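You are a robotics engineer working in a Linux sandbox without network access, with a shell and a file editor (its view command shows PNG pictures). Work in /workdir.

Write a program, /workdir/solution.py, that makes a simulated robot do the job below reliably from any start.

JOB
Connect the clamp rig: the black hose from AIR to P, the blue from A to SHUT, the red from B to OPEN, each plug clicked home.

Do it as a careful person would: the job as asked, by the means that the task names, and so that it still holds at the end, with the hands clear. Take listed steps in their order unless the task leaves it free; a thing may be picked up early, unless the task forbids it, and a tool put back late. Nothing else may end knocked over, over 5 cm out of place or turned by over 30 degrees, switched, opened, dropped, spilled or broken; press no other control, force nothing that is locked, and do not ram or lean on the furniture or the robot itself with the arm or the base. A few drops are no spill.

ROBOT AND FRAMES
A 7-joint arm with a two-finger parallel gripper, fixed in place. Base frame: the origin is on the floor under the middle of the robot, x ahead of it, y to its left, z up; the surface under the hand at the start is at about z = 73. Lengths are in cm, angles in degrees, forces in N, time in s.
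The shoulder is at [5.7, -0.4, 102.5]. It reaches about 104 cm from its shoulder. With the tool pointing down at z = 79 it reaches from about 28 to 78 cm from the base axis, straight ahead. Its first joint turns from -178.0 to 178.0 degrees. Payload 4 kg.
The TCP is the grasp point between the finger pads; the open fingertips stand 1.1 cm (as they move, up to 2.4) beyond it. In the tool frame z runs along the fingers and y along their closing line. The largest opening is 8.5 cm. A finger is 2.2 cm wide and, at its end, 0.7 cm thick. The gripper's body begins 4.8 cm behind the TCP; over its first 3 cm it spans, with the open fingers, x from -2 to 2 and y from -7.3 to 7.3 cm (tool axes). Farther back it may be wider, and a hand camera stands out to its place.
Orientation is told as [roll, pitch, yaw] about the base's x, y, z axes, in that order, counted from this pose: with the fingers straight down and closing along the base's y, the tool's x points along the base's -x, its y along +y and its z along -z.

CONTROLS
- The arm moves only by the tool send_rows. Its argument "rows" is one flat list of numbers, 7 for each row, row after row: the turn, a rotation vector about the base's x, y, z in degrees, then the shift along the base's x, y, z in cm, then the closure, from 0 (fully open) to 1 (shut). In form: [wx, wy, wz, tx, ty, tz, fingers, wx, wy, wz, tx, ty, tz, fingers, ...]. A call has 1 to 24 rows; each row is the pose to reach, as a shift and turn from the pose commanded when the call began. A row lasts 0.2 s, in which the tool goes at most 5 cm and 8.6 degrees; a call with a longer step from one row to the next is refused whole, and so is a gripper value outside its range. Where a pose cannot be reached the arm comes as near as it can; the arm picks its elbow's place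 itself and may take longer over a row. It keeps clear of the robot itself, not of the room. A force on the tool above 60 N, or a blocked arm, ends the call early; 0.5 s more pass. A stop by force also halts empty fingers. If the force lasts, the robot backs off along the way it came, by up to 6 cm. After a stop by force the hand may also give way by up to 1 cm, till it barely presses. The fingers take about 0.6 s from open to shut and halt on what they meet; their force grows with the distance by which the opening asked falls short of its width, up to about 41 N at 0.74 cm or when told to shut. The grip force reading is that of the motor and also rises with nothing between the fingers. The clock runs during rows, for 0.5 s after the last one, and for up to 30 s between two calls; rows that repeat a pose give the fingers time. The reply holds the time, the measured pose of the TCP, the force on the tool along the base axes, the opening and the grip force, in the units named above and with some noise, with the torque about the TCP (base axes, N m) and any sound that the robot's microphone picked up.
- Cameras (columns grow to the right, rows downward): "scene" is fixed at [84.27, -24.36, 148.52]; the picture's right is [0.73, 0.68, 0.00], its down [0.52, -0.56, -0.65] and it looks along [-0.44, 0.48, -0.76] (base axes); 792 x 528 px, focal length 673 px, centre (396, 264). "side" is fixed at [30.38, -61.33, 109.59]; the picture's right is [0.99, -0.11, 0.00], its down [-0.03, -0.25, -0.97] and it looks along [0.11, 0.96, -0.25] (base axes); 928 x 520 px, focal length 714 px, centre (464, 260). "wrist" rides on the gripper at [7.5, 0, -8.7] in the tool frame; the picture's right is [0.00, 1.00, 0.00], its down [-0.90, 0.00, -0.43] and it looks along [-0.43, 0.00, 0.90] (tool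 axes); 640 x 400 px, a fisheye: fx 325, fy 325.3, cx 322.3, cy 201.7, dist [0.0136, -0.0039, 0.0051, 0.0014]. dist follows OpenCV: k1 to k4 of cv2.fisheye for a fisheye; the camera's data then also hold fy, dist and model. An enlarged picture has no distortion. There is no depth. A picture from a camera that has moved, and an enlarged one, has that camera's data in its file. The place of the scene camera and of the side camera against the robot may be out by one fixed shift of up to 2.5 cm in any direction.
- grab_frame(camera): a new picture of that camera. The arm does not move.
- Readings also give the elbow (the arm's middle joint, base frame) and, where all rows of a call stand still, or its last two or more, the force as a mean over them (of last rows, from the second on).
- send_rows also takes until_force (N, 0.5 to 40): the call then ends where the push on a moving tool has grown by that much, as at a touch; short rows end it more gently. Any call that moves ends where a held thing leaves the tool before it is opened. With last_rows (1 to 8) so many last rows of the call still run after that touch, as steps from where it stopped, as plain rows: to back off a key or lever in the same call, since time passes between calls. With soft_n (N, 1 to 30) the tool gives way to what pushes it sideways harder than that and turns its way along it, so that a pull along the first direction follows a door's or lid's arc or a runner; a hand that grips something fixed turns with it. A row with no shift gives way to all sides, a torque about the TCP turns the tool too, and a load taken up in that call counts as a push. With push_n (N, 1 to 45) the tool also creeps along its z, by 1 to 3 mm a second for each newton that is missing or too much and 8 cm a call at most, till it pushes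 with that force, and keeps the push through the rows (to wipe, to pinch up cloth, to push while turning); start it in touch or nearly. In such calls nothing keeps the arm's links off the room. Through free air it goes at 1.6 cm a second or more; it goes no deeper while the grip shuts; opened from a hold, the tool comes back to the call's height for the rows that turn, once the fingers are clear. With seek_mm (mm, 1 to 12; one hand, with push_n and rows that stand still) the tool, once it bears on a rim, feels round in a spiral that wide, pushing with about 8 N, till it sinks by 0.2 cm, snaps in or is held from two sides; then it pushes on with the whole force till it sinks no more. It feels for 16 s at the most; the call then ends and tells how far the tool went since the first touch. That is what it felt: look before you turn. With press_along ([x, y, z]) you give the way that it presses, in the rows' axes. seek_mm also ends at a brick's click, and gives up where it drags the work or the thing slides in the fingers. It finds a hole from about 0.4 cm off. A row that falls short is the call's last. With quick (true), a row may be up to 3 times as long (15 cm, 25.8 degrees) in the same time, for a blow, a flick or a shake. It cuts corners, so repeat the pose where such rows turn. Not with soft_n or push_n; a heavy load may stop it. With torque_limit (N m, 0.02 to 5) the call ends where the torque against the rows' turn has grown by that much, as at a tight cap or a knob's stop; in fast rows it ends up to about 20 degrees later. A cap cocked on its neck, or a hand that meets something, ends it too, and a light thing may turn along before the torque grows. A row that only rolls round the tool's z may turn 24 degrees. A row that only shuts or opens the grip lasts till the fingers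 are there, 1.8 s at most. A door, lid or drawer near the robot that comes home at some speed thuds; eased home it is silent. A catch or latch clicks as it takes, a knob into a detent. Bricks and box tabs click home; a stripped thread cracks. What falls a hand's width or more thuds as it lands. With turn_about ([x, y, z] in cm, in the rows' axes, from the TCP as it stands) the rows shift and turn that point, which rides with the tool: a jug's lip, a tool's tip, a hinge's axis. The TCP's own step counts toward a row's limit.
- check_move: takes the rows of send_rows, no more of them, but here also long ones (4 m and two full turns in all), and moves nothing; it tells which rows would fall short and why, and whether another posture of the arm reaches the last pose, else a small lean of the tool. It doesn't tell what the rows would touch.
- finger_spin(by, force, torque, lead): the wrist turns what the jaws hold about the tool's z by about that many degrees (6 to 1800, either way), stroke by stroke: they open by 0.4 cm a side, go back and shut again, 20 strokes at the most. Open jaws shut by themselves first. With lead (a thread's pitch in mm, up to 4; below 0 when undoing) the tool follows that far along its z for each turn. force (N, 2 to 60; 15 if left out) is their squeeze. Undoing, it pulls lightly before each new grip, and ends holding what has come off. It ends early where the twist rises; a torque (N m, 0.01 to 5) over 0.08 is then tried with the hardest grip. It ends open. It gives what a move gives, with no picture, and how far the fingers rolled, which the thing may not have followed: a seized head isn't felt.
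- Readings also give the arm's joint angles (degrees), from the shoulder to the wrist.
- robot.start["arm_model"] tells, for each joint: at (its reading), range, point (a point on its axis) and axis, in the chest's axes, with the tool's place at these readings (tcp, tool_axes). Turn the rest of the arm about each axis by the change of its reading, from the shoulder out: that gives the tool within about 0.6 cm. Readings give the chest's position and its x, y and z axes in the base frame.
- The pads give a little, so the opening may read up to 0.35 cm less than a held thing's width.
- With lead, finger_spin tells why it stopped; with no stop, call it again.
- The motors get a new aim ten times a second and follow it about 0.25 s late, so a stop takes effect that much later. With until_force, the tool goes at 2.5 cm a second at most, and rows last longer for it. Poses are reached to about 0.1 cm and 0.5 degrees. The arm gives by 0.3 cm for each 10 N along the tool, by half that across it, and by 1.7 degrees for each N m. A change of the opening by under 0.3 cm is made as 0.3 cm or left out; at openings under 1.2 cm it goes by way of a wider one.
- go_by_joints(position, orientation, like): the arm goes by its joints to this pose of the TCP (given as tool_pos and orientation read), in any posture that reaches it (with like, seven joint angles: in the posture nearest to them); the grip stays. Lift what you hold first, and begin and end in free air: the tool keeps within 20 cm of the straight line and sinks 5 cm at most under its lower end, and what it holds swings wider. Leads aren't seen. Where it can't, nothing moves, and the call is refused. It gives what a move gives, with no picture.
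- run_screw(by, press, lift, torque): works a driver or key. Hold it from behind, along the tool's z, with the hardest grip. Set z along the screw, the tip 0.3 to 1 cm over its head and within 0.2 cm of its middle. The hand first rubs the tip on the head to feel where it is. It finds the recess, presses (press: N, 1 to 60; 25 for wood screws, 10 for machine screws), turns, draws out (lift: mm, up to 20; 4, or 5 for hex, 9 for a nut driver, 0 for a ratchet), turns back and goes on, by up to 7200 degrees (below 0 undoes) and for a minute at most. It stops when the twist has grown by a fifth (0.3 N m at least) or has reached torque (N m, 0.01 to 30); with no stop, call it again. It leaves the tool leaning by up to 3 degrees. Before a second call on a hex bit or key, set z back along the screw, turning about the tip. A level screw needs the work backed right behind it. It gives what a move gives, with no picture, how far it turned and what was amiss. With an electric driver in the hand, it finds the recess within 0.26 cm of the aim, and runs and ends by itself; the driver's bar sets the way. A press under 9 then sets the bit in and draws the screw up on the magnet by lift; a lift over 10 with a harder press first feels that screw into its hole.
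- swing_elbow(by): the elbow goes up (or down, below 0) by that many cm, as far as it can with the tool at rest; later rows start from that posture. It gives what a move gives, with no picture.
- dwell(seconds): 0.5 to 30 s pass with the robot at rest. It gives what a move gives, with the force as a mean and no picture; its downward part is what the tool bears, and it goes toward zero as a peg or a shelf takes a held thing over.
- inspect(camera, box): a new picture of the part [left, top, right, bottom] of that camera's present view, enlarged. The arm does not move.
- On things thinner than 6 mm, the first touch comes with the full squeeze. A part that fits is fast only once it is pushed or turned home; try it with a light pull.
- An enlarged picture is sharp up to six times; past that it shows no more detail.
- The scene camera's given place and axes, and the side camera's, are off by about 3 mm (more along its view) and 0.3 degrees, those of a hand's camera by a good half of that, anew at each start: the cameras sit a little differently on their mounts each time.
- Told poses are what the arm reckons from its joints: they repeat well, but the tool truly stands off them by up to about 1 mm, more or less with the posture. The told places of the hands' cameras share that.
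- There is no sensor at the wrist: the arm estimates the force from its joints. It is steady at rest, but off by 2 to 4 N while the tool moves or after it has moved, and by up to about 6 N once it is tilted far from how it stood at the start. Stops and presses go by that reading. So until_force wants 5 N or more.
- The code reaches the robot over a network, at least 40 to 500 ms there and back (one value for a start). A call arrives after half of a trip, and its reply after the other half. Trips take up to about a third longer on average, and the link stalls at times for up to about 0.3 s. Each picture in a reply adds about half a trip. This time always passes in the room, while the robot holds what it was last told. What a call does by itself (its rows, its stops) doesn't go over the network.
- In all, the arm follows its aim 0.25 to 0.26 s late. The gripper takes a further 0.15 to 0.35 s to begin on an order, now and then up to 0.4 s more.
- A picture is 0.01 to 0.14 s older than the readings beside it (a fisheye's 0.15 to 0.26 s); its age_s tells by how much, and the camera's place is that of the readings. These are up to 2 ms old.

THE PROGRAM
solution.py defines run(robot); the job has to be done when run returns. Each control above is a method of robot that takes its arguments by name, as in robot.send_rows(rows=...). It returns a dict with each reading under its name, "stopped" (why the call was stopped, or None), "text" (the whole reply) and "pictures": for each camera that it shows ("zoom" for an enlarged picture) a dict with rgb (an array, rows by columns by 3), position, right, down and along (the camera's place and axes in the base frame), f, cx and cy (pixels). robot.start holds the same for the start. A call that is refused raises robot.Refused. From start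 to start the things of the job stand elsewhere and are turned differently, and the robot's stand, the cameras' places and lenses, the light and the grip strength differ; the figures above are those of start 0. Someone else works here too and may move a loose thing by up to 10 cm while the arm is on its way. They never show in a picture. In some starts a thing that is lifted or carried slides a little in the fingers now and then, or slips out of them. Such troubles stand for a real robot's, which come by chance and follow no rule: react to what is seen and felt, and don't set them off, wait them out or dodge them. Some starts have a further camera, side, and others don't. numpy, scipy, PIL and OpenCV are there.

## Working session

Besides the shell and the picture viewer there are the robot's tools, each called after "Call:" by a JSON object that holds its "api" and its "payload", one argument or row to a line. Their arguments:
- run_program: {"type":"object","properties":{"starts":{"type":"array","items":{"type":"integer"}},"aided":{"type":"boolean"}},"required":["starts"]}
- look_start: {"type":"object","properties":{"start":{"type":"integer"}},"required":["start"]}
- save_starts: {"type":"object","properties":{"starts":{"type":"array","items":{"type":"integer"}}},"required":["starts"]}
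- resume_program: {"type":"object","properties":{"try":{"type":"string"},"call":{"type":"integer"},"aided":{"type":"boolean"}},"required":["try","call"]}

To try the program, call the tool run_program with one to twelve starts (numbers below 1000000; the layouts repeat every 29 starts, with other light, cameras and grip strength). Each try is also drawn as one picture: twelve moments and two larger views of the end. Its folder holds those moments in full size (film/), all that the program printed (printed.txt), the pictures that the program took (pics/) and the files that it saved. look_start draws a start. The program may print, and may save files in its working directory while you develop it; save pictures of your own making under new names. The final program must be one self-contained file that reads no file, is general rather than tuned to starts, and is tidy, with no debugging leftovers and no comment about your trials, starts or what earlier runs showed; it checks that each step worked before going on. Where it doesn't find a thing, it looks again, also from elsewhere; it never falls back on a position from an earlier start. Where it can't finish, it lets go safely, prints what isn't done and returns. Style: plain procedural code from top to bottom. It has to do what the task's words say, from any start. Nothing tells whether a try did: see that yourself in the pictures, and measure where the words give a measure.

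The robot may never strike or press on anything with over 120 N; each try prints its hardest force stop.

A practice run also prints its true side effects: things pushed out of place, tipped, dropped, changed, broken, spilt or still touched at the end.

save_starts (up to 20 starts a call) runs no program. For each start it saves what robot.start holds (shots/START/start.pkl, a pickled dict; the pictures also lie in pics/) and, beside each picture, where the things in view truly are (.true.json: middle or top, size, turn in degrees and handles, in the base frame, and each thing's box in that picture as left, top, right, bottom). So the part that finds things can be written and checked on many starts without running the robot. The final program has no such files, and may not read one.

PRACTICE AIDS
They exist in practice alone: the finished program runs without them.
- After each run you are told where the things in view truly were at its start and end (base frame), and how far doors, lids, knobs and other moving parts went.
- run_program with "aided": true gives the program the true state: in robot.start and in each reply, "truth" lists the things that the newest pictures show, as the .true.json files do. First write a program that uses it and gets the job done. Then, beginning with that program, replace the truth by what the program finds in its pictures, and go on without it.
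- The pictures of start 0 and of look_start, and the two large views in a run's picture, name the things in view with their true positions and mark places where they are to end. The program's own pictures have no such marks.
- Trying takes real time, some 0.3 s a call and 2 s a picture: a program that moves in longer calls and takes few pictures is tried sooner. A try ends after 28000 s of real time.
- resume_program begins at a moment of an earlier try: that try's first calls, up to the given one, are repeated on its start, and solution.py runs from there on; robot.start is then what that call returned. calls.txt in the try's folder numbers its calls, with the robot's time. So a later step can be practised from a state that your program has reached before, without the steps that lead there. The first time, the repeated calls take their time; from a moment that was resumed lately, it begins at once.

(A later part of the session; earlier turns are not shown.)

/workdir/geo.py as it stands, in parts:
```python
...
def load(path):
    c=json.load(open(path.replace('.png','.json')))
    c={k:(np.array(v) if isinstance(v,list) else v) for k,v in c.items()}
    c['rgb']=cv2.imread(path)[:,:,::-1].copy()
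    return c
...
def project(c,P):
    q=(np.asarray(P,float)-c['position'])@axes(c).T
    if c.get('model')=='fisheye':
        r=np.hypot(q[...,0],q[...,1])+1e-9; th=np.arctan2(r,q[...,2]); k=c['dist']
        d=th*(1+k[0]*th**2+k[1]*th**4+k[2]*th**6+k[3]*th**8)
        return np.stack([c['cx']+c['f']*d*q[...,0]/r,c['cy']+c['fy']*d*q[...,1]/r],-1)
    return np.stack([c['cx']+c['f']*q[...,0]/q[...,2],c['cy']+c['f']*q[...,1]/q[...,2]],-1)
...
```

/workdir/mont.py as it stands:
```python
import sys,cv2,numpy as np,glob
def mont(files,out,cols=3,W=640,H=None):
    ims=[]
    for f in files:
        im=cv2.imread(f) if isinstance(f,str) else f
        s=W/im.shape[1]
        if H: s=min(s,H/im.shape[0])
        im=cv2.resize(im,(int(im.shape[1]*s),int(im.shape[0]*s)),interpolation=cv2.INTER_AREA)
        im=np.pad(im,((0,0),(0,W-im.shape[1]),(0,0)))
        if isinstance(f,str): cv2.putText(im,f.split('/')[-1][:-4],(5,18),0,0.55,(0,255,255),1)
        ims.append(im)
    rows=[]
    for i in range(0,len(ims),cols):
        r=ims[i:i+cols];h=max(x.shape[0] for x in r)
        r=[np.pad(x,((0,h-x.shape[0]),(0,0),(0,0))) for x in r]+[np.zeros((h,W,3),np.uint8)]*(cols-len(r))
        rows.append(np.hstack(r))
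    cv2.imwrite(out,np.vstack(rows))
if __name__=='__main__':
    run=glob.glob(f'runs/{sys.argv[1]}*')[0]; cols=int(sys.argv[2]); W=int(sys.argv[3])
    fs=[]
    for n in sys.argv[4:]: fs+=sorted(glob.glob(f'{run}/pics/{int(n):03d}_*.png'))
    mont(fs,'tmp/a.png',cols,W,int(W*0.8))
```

View /workdir/start0/pics/000_scene.png

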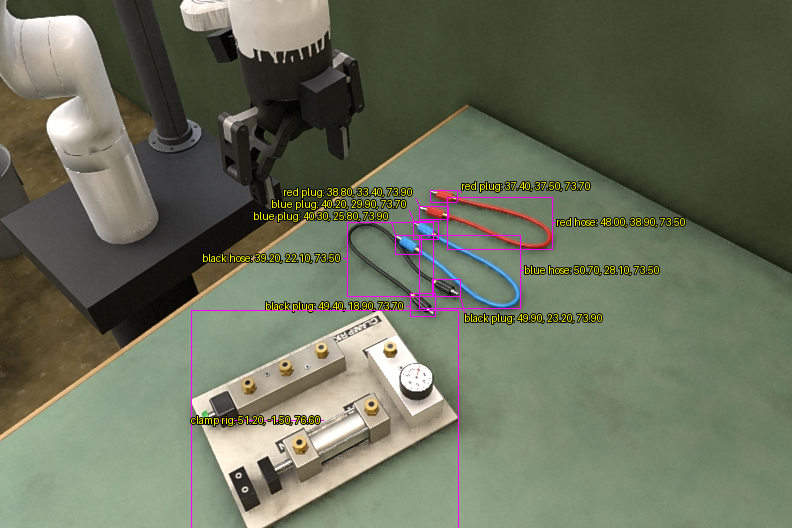

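View /workdir/tmp/b.png

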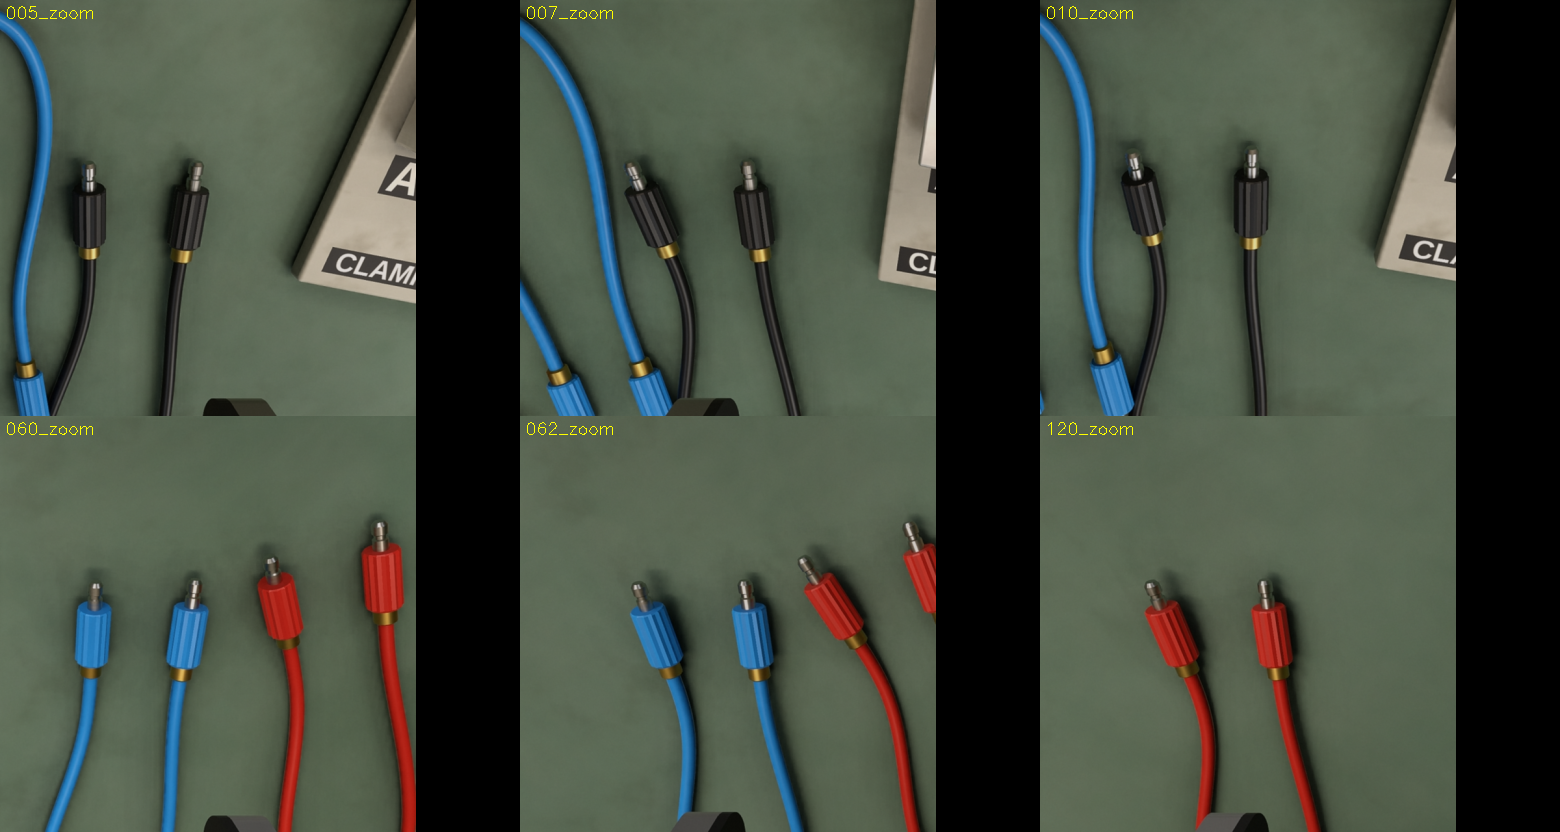

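View /workdir/tmp/a.png

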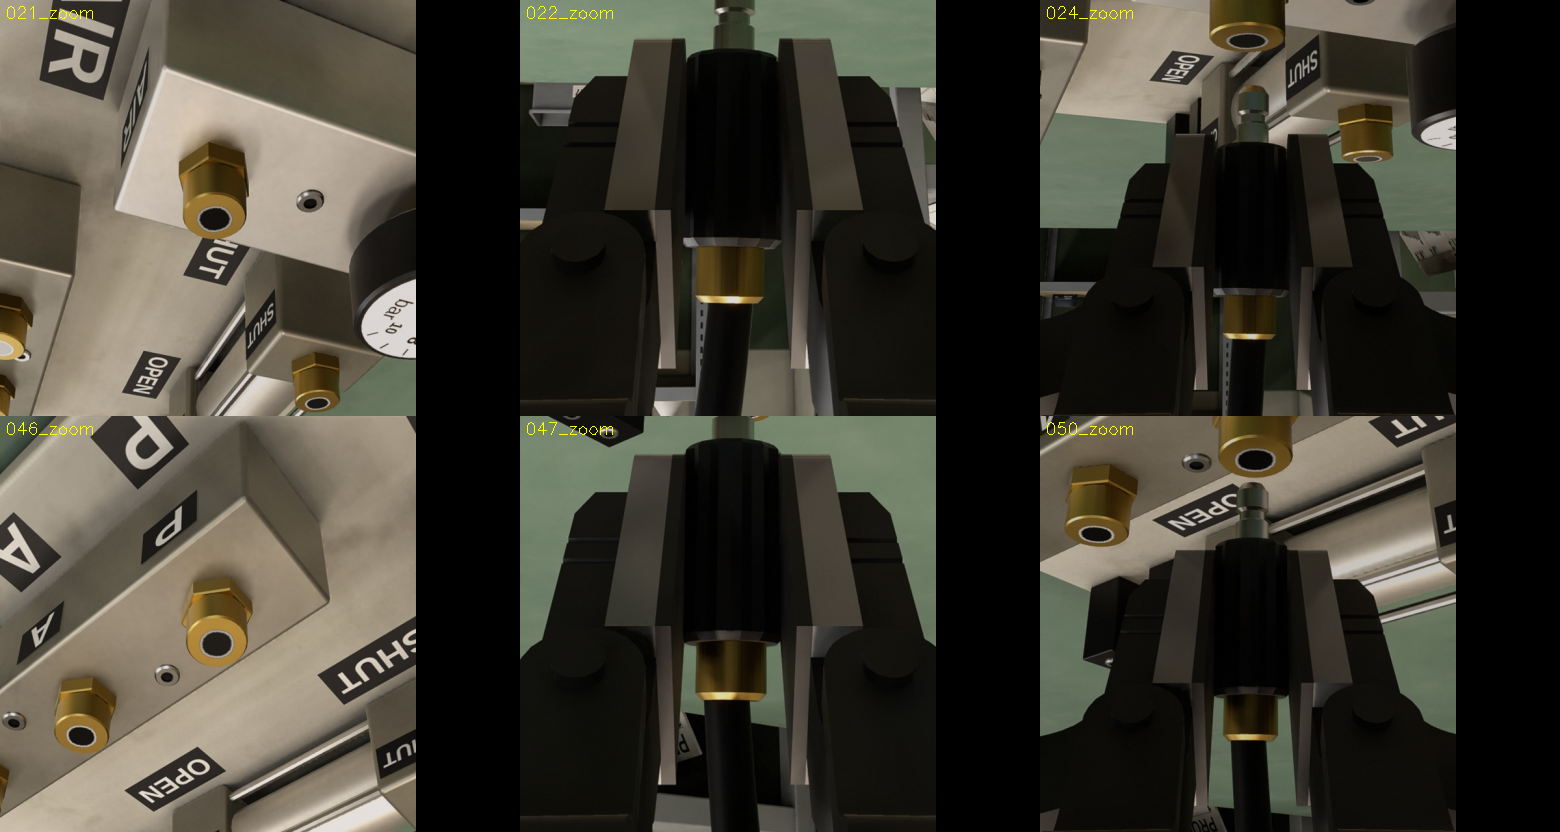

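```bash
cd /workdir; python3 mont.py 009 4 480 32 34 37 39 89 91 94 96; cp tmp/a.png tmp/b.png; python3 mont.py 009 3 640 78 81 104 ; ls runs/009_start0/pics | wc -l; cat runs/009_start0/pics/081_zoom.json; cat start0/pics/000_wrist.json; python3 -c "
import pickle
s=pickle.load(open('shots/0/start.pkl','rb'))
print(s.keys()); print(s['arm_model']); print({k:(v if k!='rgb' else v.shape) for k,v in s['pictures']['wrist'].items()})"
```

```text
110
{"position": [46.67, -15.68, 84.32], "right": [-0.9972, -0.0744, -0.0021], "down": [-0.0267, 0.3316, 0.943], "along": [-0.0695, 0.9405, -0.3326], "f": 1140.5, "cx": 321.1, "cy": 113.4, "age_s": 0.198}{"position": [38.29, 4.5, 114.11], "right": [0.0007, 1.0, 0.0003], "down": [0.903, -0.0008, 0.4295], "along": [0.4295, 0.0, -0.903], "f": 325.0, "cx": 322.3, "cy": 201.7, "fy": 325.3, "dist": [0.0136, -0.0039, 0.0051, 0.0014], "model": "fisheye", "age_s": 0.205}dict_keys(['stopped', 'text', 'time_s', 'tool_pos', 'orientation', 'force', 'torque', 'width', 'finger_force', 'joint angles', 'elbow', 'chest position', 'chest axes', 'pictures', 'arm_model'])
{'at': [-36.93, 23.81, -63.27, 88.82, 21.41, 80.62, 152.07], 'range': [[-175.0, 175.0], [-126.0, 126.0], [-175.0, 175.0], [2.0, 145.0], [-175.0, 175.0], [-117.0, 117.0], [-175.0, 175.0]], 'point': [[6.0, 0.0, -12.84], [5.68, -0.43, 0.0], [12.08, -6.04, 19.25], [18.63, -10.6, 38.72], [36.56, -0.44, 35.56], [45.79, 4.46, 33.84], [45.78, 4.49, 17.1]], 'axis': [[0.0, 0.0, 1.0], [0.6009, 0.7993, 0.0], [-0.3227, 0.2426, -0.9149], [-0.3829, 0.8505, 0.3606], [-0.8721, -0.4616, 0.1627], [-0.4677, 0.8839, 0.0004], [-0.0001, -0.0005, 1.0]], 'slides': [False, False, False, False, False, False, False], 'tcp': [45.78, 4.5, 2.89], 'tool_axes': [[-1.0, 0.0008, -0.0001], [0.0008, 1.0, 0.0005], [0.0001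, 0.0005, -1.0]]}
{'position': array([ 38.29,   4.5 , 114.11]), 'right': array([7.e-04, 1.e+00, 3.e-04]), 'down': array([ 9.030e-01, -8.000e-04,  4.295e-01]), 'along': array([ 0.4295,  0.    , -0.903 ]), 'f': 325.0, 'cx': 322.3, 'cy': 201.7, 'fy': 325.3, 'dist': array([ 0.0136, -0.0039,  0.0051,  0.0014]), 'model': 'fisheye', 'age_s': 0.205, 'rgb': (400, 640, 3)}
```

View /workdir/tmp/b.png

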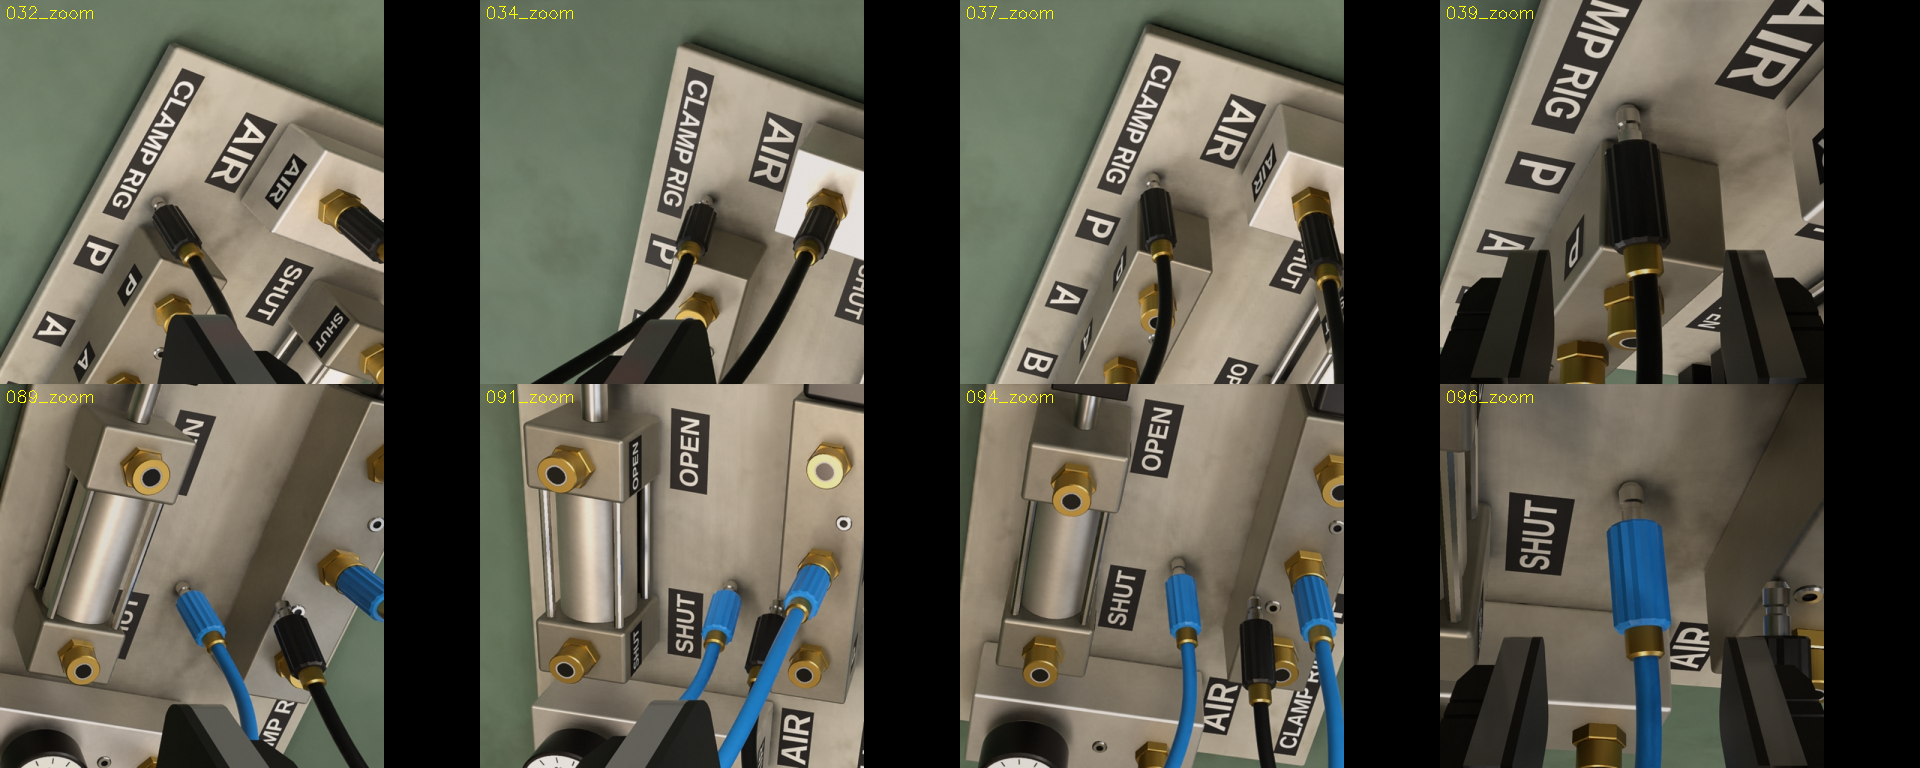

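View /workdir/tmp/a.png

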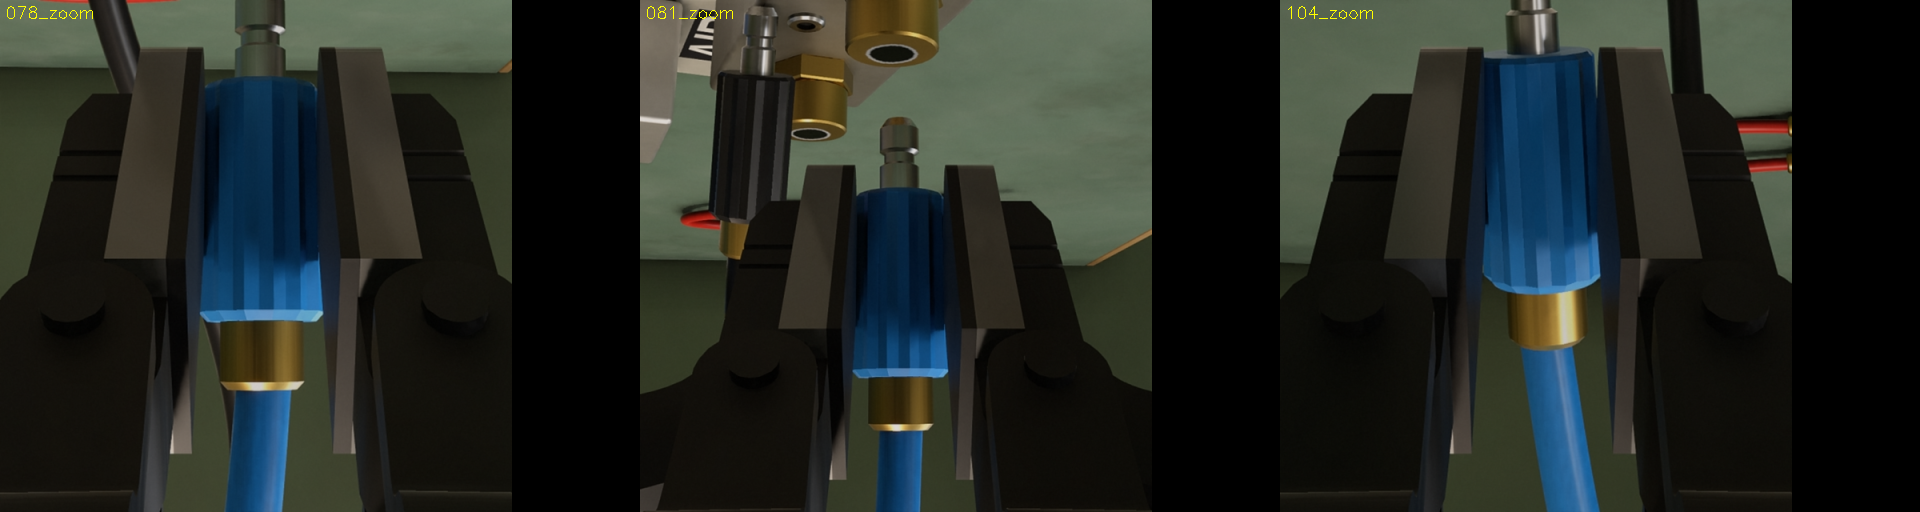

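```bash
cd /workdir; ls shots/2 shots/2/pics; python3 -c "
from mont import mont
import glob,cv2
ims=[]
for s in range(30):
    f=glob.glob(f'shots/{s}/pics/*wrist.png')[0]; im=cv2.imread(f); cv2.putText(im,str(s),(5,35),0,1.2,(0,255,255),2); ims.append(im)
mont(ims,'tmp/a.png',5,400)
"
```

```text
shots/2:
pics
start.pkl

shots/2/pics:
000_scene.json
000_scene.png
000_scene.true.json
000_side.json
000_side.png
000_side.true.json
000_wrist.json
000_wrist.png
000_wrist.true.json
```

View /workdir/tmp/a.png

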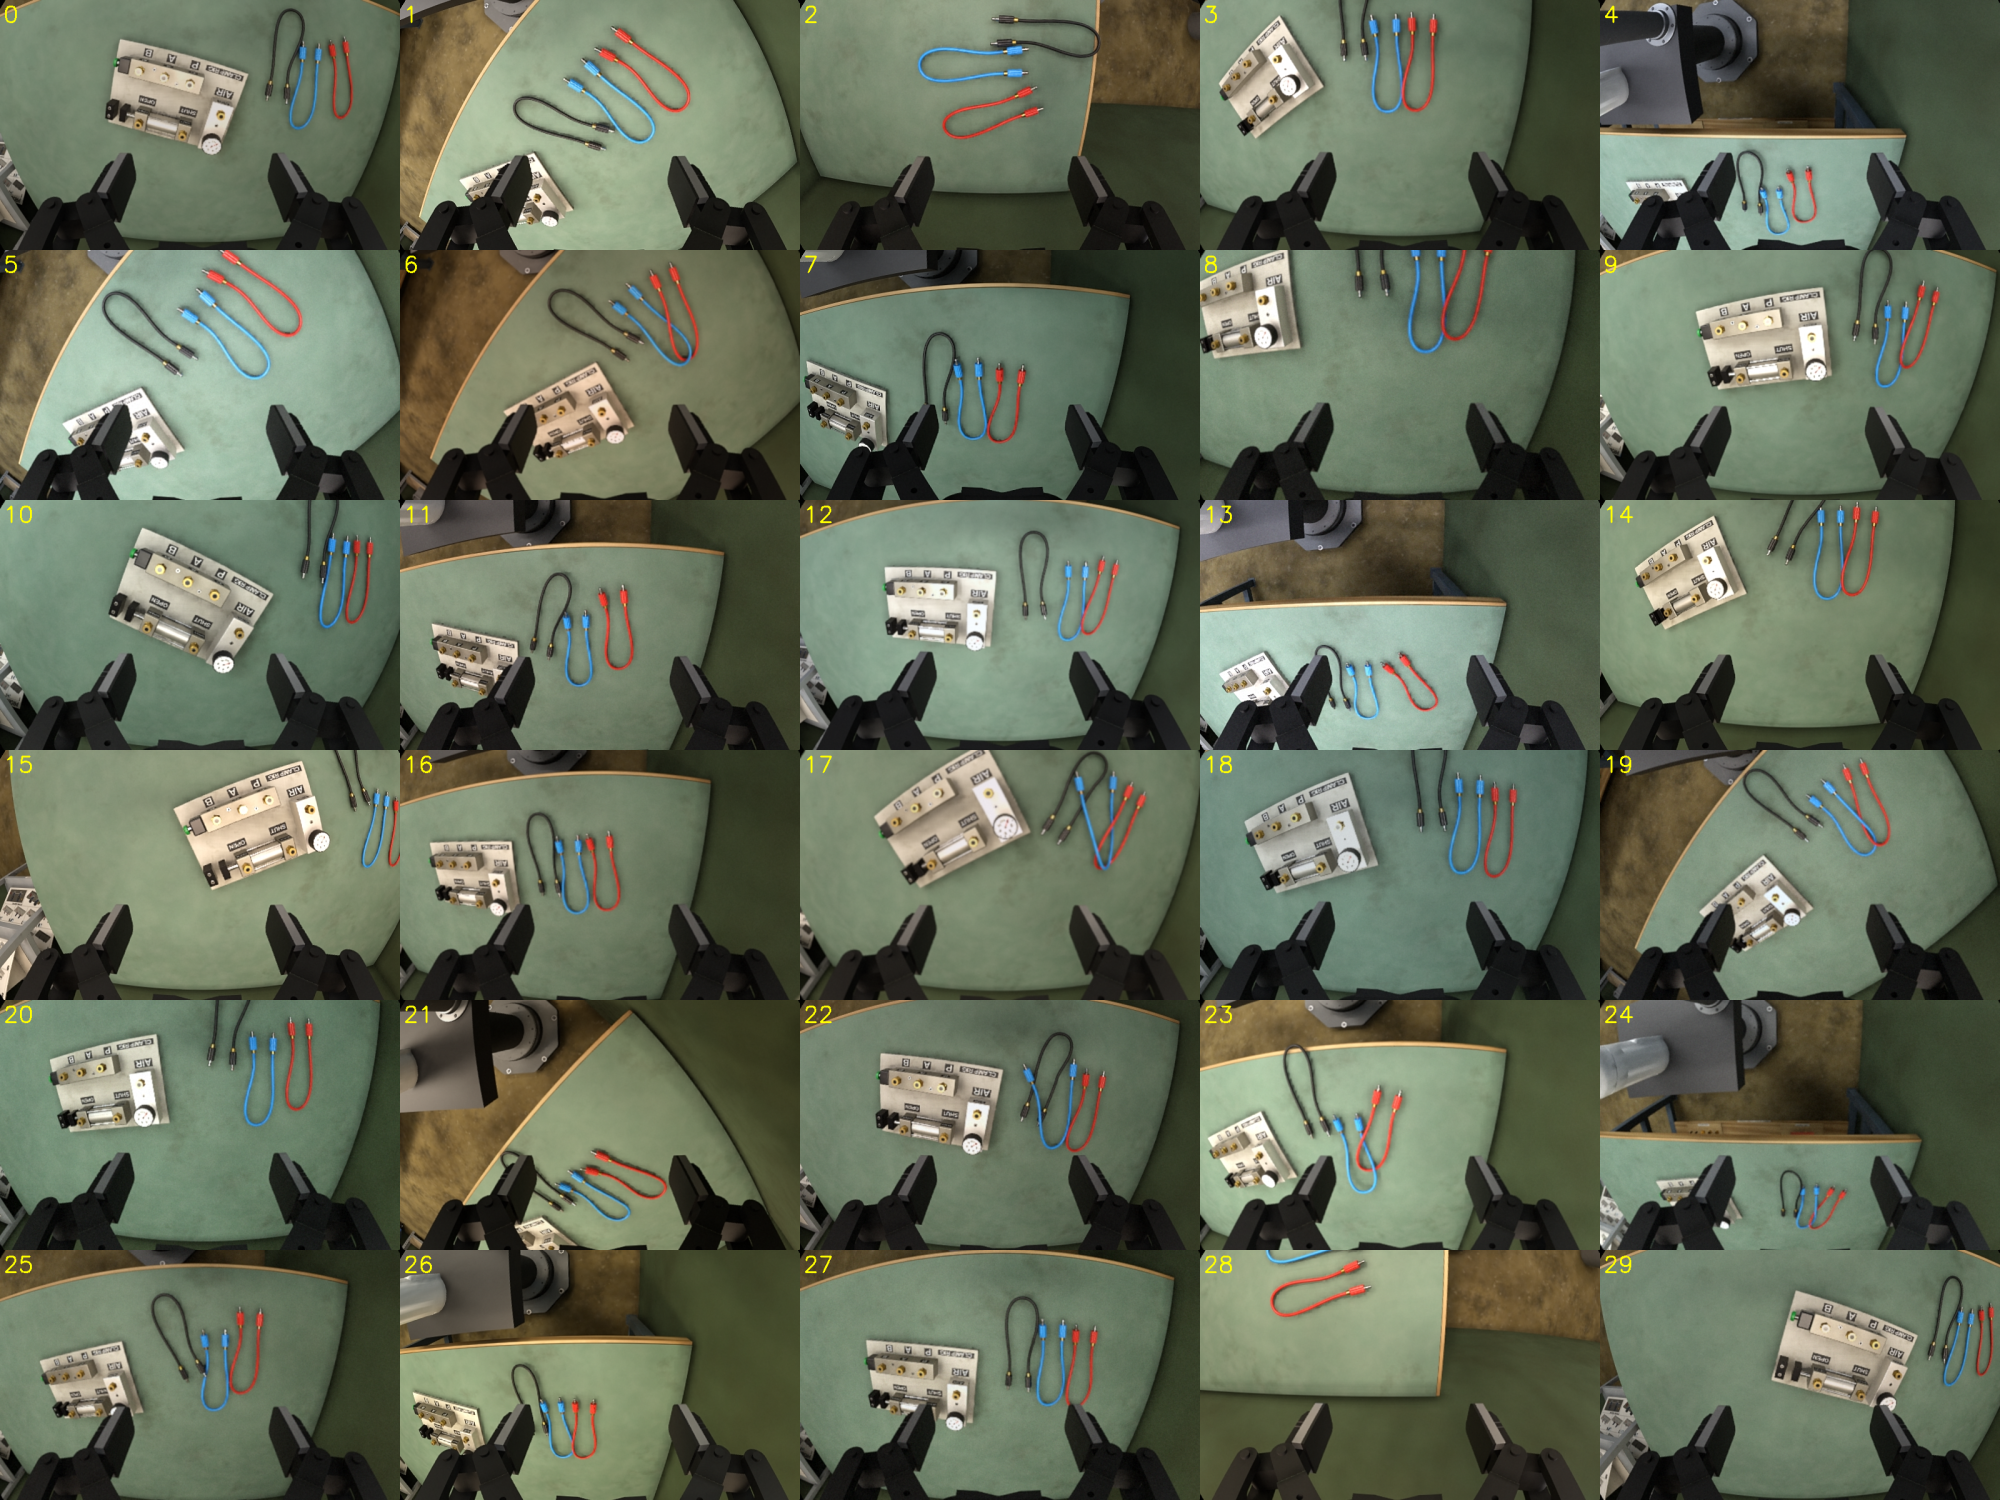

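```bash
cd /workdir; cat shots/0/pics/000_wrist.true.json | python3 -c "import json,sys; d=json.load(sys.stdin); print(type(d)); [print(x) for x in (d if isinstance(d,list) else d.get('things',d))[:11]]" | cut -c1-330 | sed -n '1,4p;11,12p'
cat > t4.py <<'EOF'
import numpy as np,cv2,json,geo
from scipy.spatial.transform import Rotation as Rot
SO=np.array([(-9.97,-0.8,6.0),(-2.65,-5.1,6.0),(2.15,-5.1,6.0),(6.95,-5.1,6.0),(-3.85,5.15,6.6),(5.15,5.1,6.6)])
D={}
for s in range(40):
    c=geo.load(f'shots/{s}/pics/000_wrist.png'); T=json.load(open(f'shots/{s}/pics/000_wrist.true.json'))
    L=np.log(cv2.GaussianBlur(c['rgb'].astype(np.float32),(0,0),0.7)+6); lum=L.mean(2); med=np.median(lum[:240])
    def add(k,P):
        u,v=np.round(geo.project(c,P)).astype(int)
        if 2<u<637 and 2<v<235: x=L[v,u]; D.setdefault(k,[]).append([x[0]-x[1],x[1]-x[2],x.mean()-med,x.max()-med,x.mean()])
    for t in T:
        C=np.array(t['centre'])
        if 'plug' in t['name']:
            y=np.radians(t['yaw']+90); a=np.array([np.cos(y),np.sin(y),0])
            add(t['name'],C-0.25*a); add('ferrule',C-1.9*a); add('table',C+5*a)
        if 'rig' in t['name']:
            R=Rot.from_euler('z',t['yaw'],degrees=True).as_matrix(); o=np.array([C[0],C[1],73])
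            for q in SO:
                for d in ([.55,0,-.2],[-.55,0,-.2],[0,.55,-.2],[0,-.55,-.2]): add('socket',o+R@(q+d))
            for q in ([0,0,1],[10,0,1],[12,8,1],[-6.5,0,1]): add('plate',o+R@q)
            for q in ([-9.9,1.5,4.5],[4.5,-4,4.5]): add('block',o+R@q)
for k,v in D.items():
    print(k,len(v))
    for p in (2,10,50,90,98): print('    ',p,np.percentile(v,p,axis=0).round(2))
EOF
python3 t4.py
```

```text
<class 'dict'>
{'name': 'black hose', 'centre': [39.2, 22.1, 73.5], 'corners': [[32.2, 21.6, 73.3], [47.3, 19.1, 73.7], [47.9, 23.1, 73.6], [32.9, 25.1, 73.5]], 'top_z': 73.7, 'box': [420, 7, 499, 137]}
{'name': 'black plug', 'centre': [49.9, 23.2, 73.9], 'size': [1.4, 1.4, 4.5], 'yaw': -83.0, 'tilt': 98, 'foot_top_z': [72.6, 75.1], 'box': [452, 134, 466, 168]}
{'name': 'black plug', 'centre': [49.4, 18.9, 73.7], 'size': [1.4, 1.4, 4.5], 'yaw': -95.0, 'tilt': 90, 'foot_top_z': [72.7, 74.7], 'box': [423, 128, 439, 161]}
{'name': 'clamp rig', 'centre': [51.2, -1.5, 76.6], 'size': [27.0, 19.0, 7.3], 'yaw': -106.0, 'tilt': 0, 'foot_top_z': [73.0, 80.3], 'box': [168, 58, 399, 247]}Traceback (most recent call last):
  File "/workdir/t4.py", line 12, in <module>
    C=np.array(t['centre'])
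               ~^^^^^^^^^^
TypeError: string indices must be integers, not 'str'
```

```bash
cd /workdir; python3 -c "import json; d=json.load(open('shots/0/pics/000_wrist.true.json')); print({k:str(v)[:200] for k,v in d.items()})"; sed -i "s/wrist.true.json'))/wrist.true.json'))['things']/" t4.py; python3 t4.py
```

```text
{'time_s': '0.0', 'things': "[{'name': 'black hose', 'centre': [39.2, 22.1, 73.5], 'corners': [[32.2, 21.6, 73.3], [47.3, 19.1, 73.7], [47.9, 23.1, 73.6], [32.9, 25.1, 73.5]], 'top_z': 73.7, 'box': [420, 7, 499, 137]}, {'name': '"}
black plug 60
     2 [-0.02 -0.02 -0.84 -0.74  3.98]
     10 [-0.    0.01 -0.69 -0.63  4.05]
     50 [ 0.06  0.06 -0.52 -0.45  4.28]
     90 [ 0.11  0.1  -0.29 -0.23  4.5 ]
     98 [ 0.19  0.16 -0.13 -0.07  4.72]
ferrule 193
     2 [-0.17 -0.08 -0.61 -0.42  4.12]
     10 [-0.05  0.12 -0.41 -0.22  4.32]
     50 [ 0.11  0.35 -0.01  0.23  4.8 ]
     90 [0.37 0.57 0.4  0.61 5.16]
     98 [0.58 0.79 0.56 0.7  5.34]
table 174
     2 [-0.56 -0.21 -0.78 -0.7   4.06]
     10 [-0.2   0.11 -0.15 -0.03  4.62]
     50 [-0.13  0.18  0.06  0.16  4.83]
     90 [-0.09  0.23  0.35  0.5   5.1 ]
     98 [-0.02  0.25  0.72  0.84  5.21]
blue plug 63
     2 [-1.01 -0.43  0.01  0.47  4.82]
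     10 [-0.94 -0.4   0.06  0.54  4.85]
     50 [-0.73 -0.35  0.19  0.69  4.96]
     90 [-0.62 -0.26  0.36  0.82  5.14]
     98 [-0.54 -0.17  0.56  1.05  5.25]
red plug 65
     2 [ 0.91  0.07 -0.45  0.46  4.32]
     10 [ 0.98  0.12 -0.32  0.5   4.46]
     50 [ 1.13  0.18 -0.16  0.65  4.62]
     90 [1.27 0.24 0.03 0.79 4.81]
     98 [1.37 0.28 0.17 1.03 4.91]
socket 405
     2 [-0.    0.04 -0.56 -0.17  4.18]
     10 [ 0.02  0.14 -0.17  0.13  4.61]
     50 [0.14 0.4  0.25 0.48 5.03]
     90 [0.2  0.57 0.58 0.68 5.43]
     98 [0.25 0.8  0.67 0.76 5.53]
plate 71
     2 [-0.01  0.   -0.81 -0.65  4.07]
     10 [0.   0.06 0.26 0.36 5.07]
     50 [0.06 0.12 0.47 0.54 5.28]
     90 [0.11 0.15 0.66 0.73 5.42]
     98 [0.13 0.19 0.76 0.77 5.56]
block 33
     2 [-0.01  0.01 -0.06  0.09  4.72]
     10 [0.01 0.03 0.23 0.29 5.  ]
     50 [0.05 0.09 0.43 0.5  5.23]
     90 [0.09 0.17 0.63 0.66 5.47]
     98 [0.14 0.25 0.71 0.72 5.53]
```

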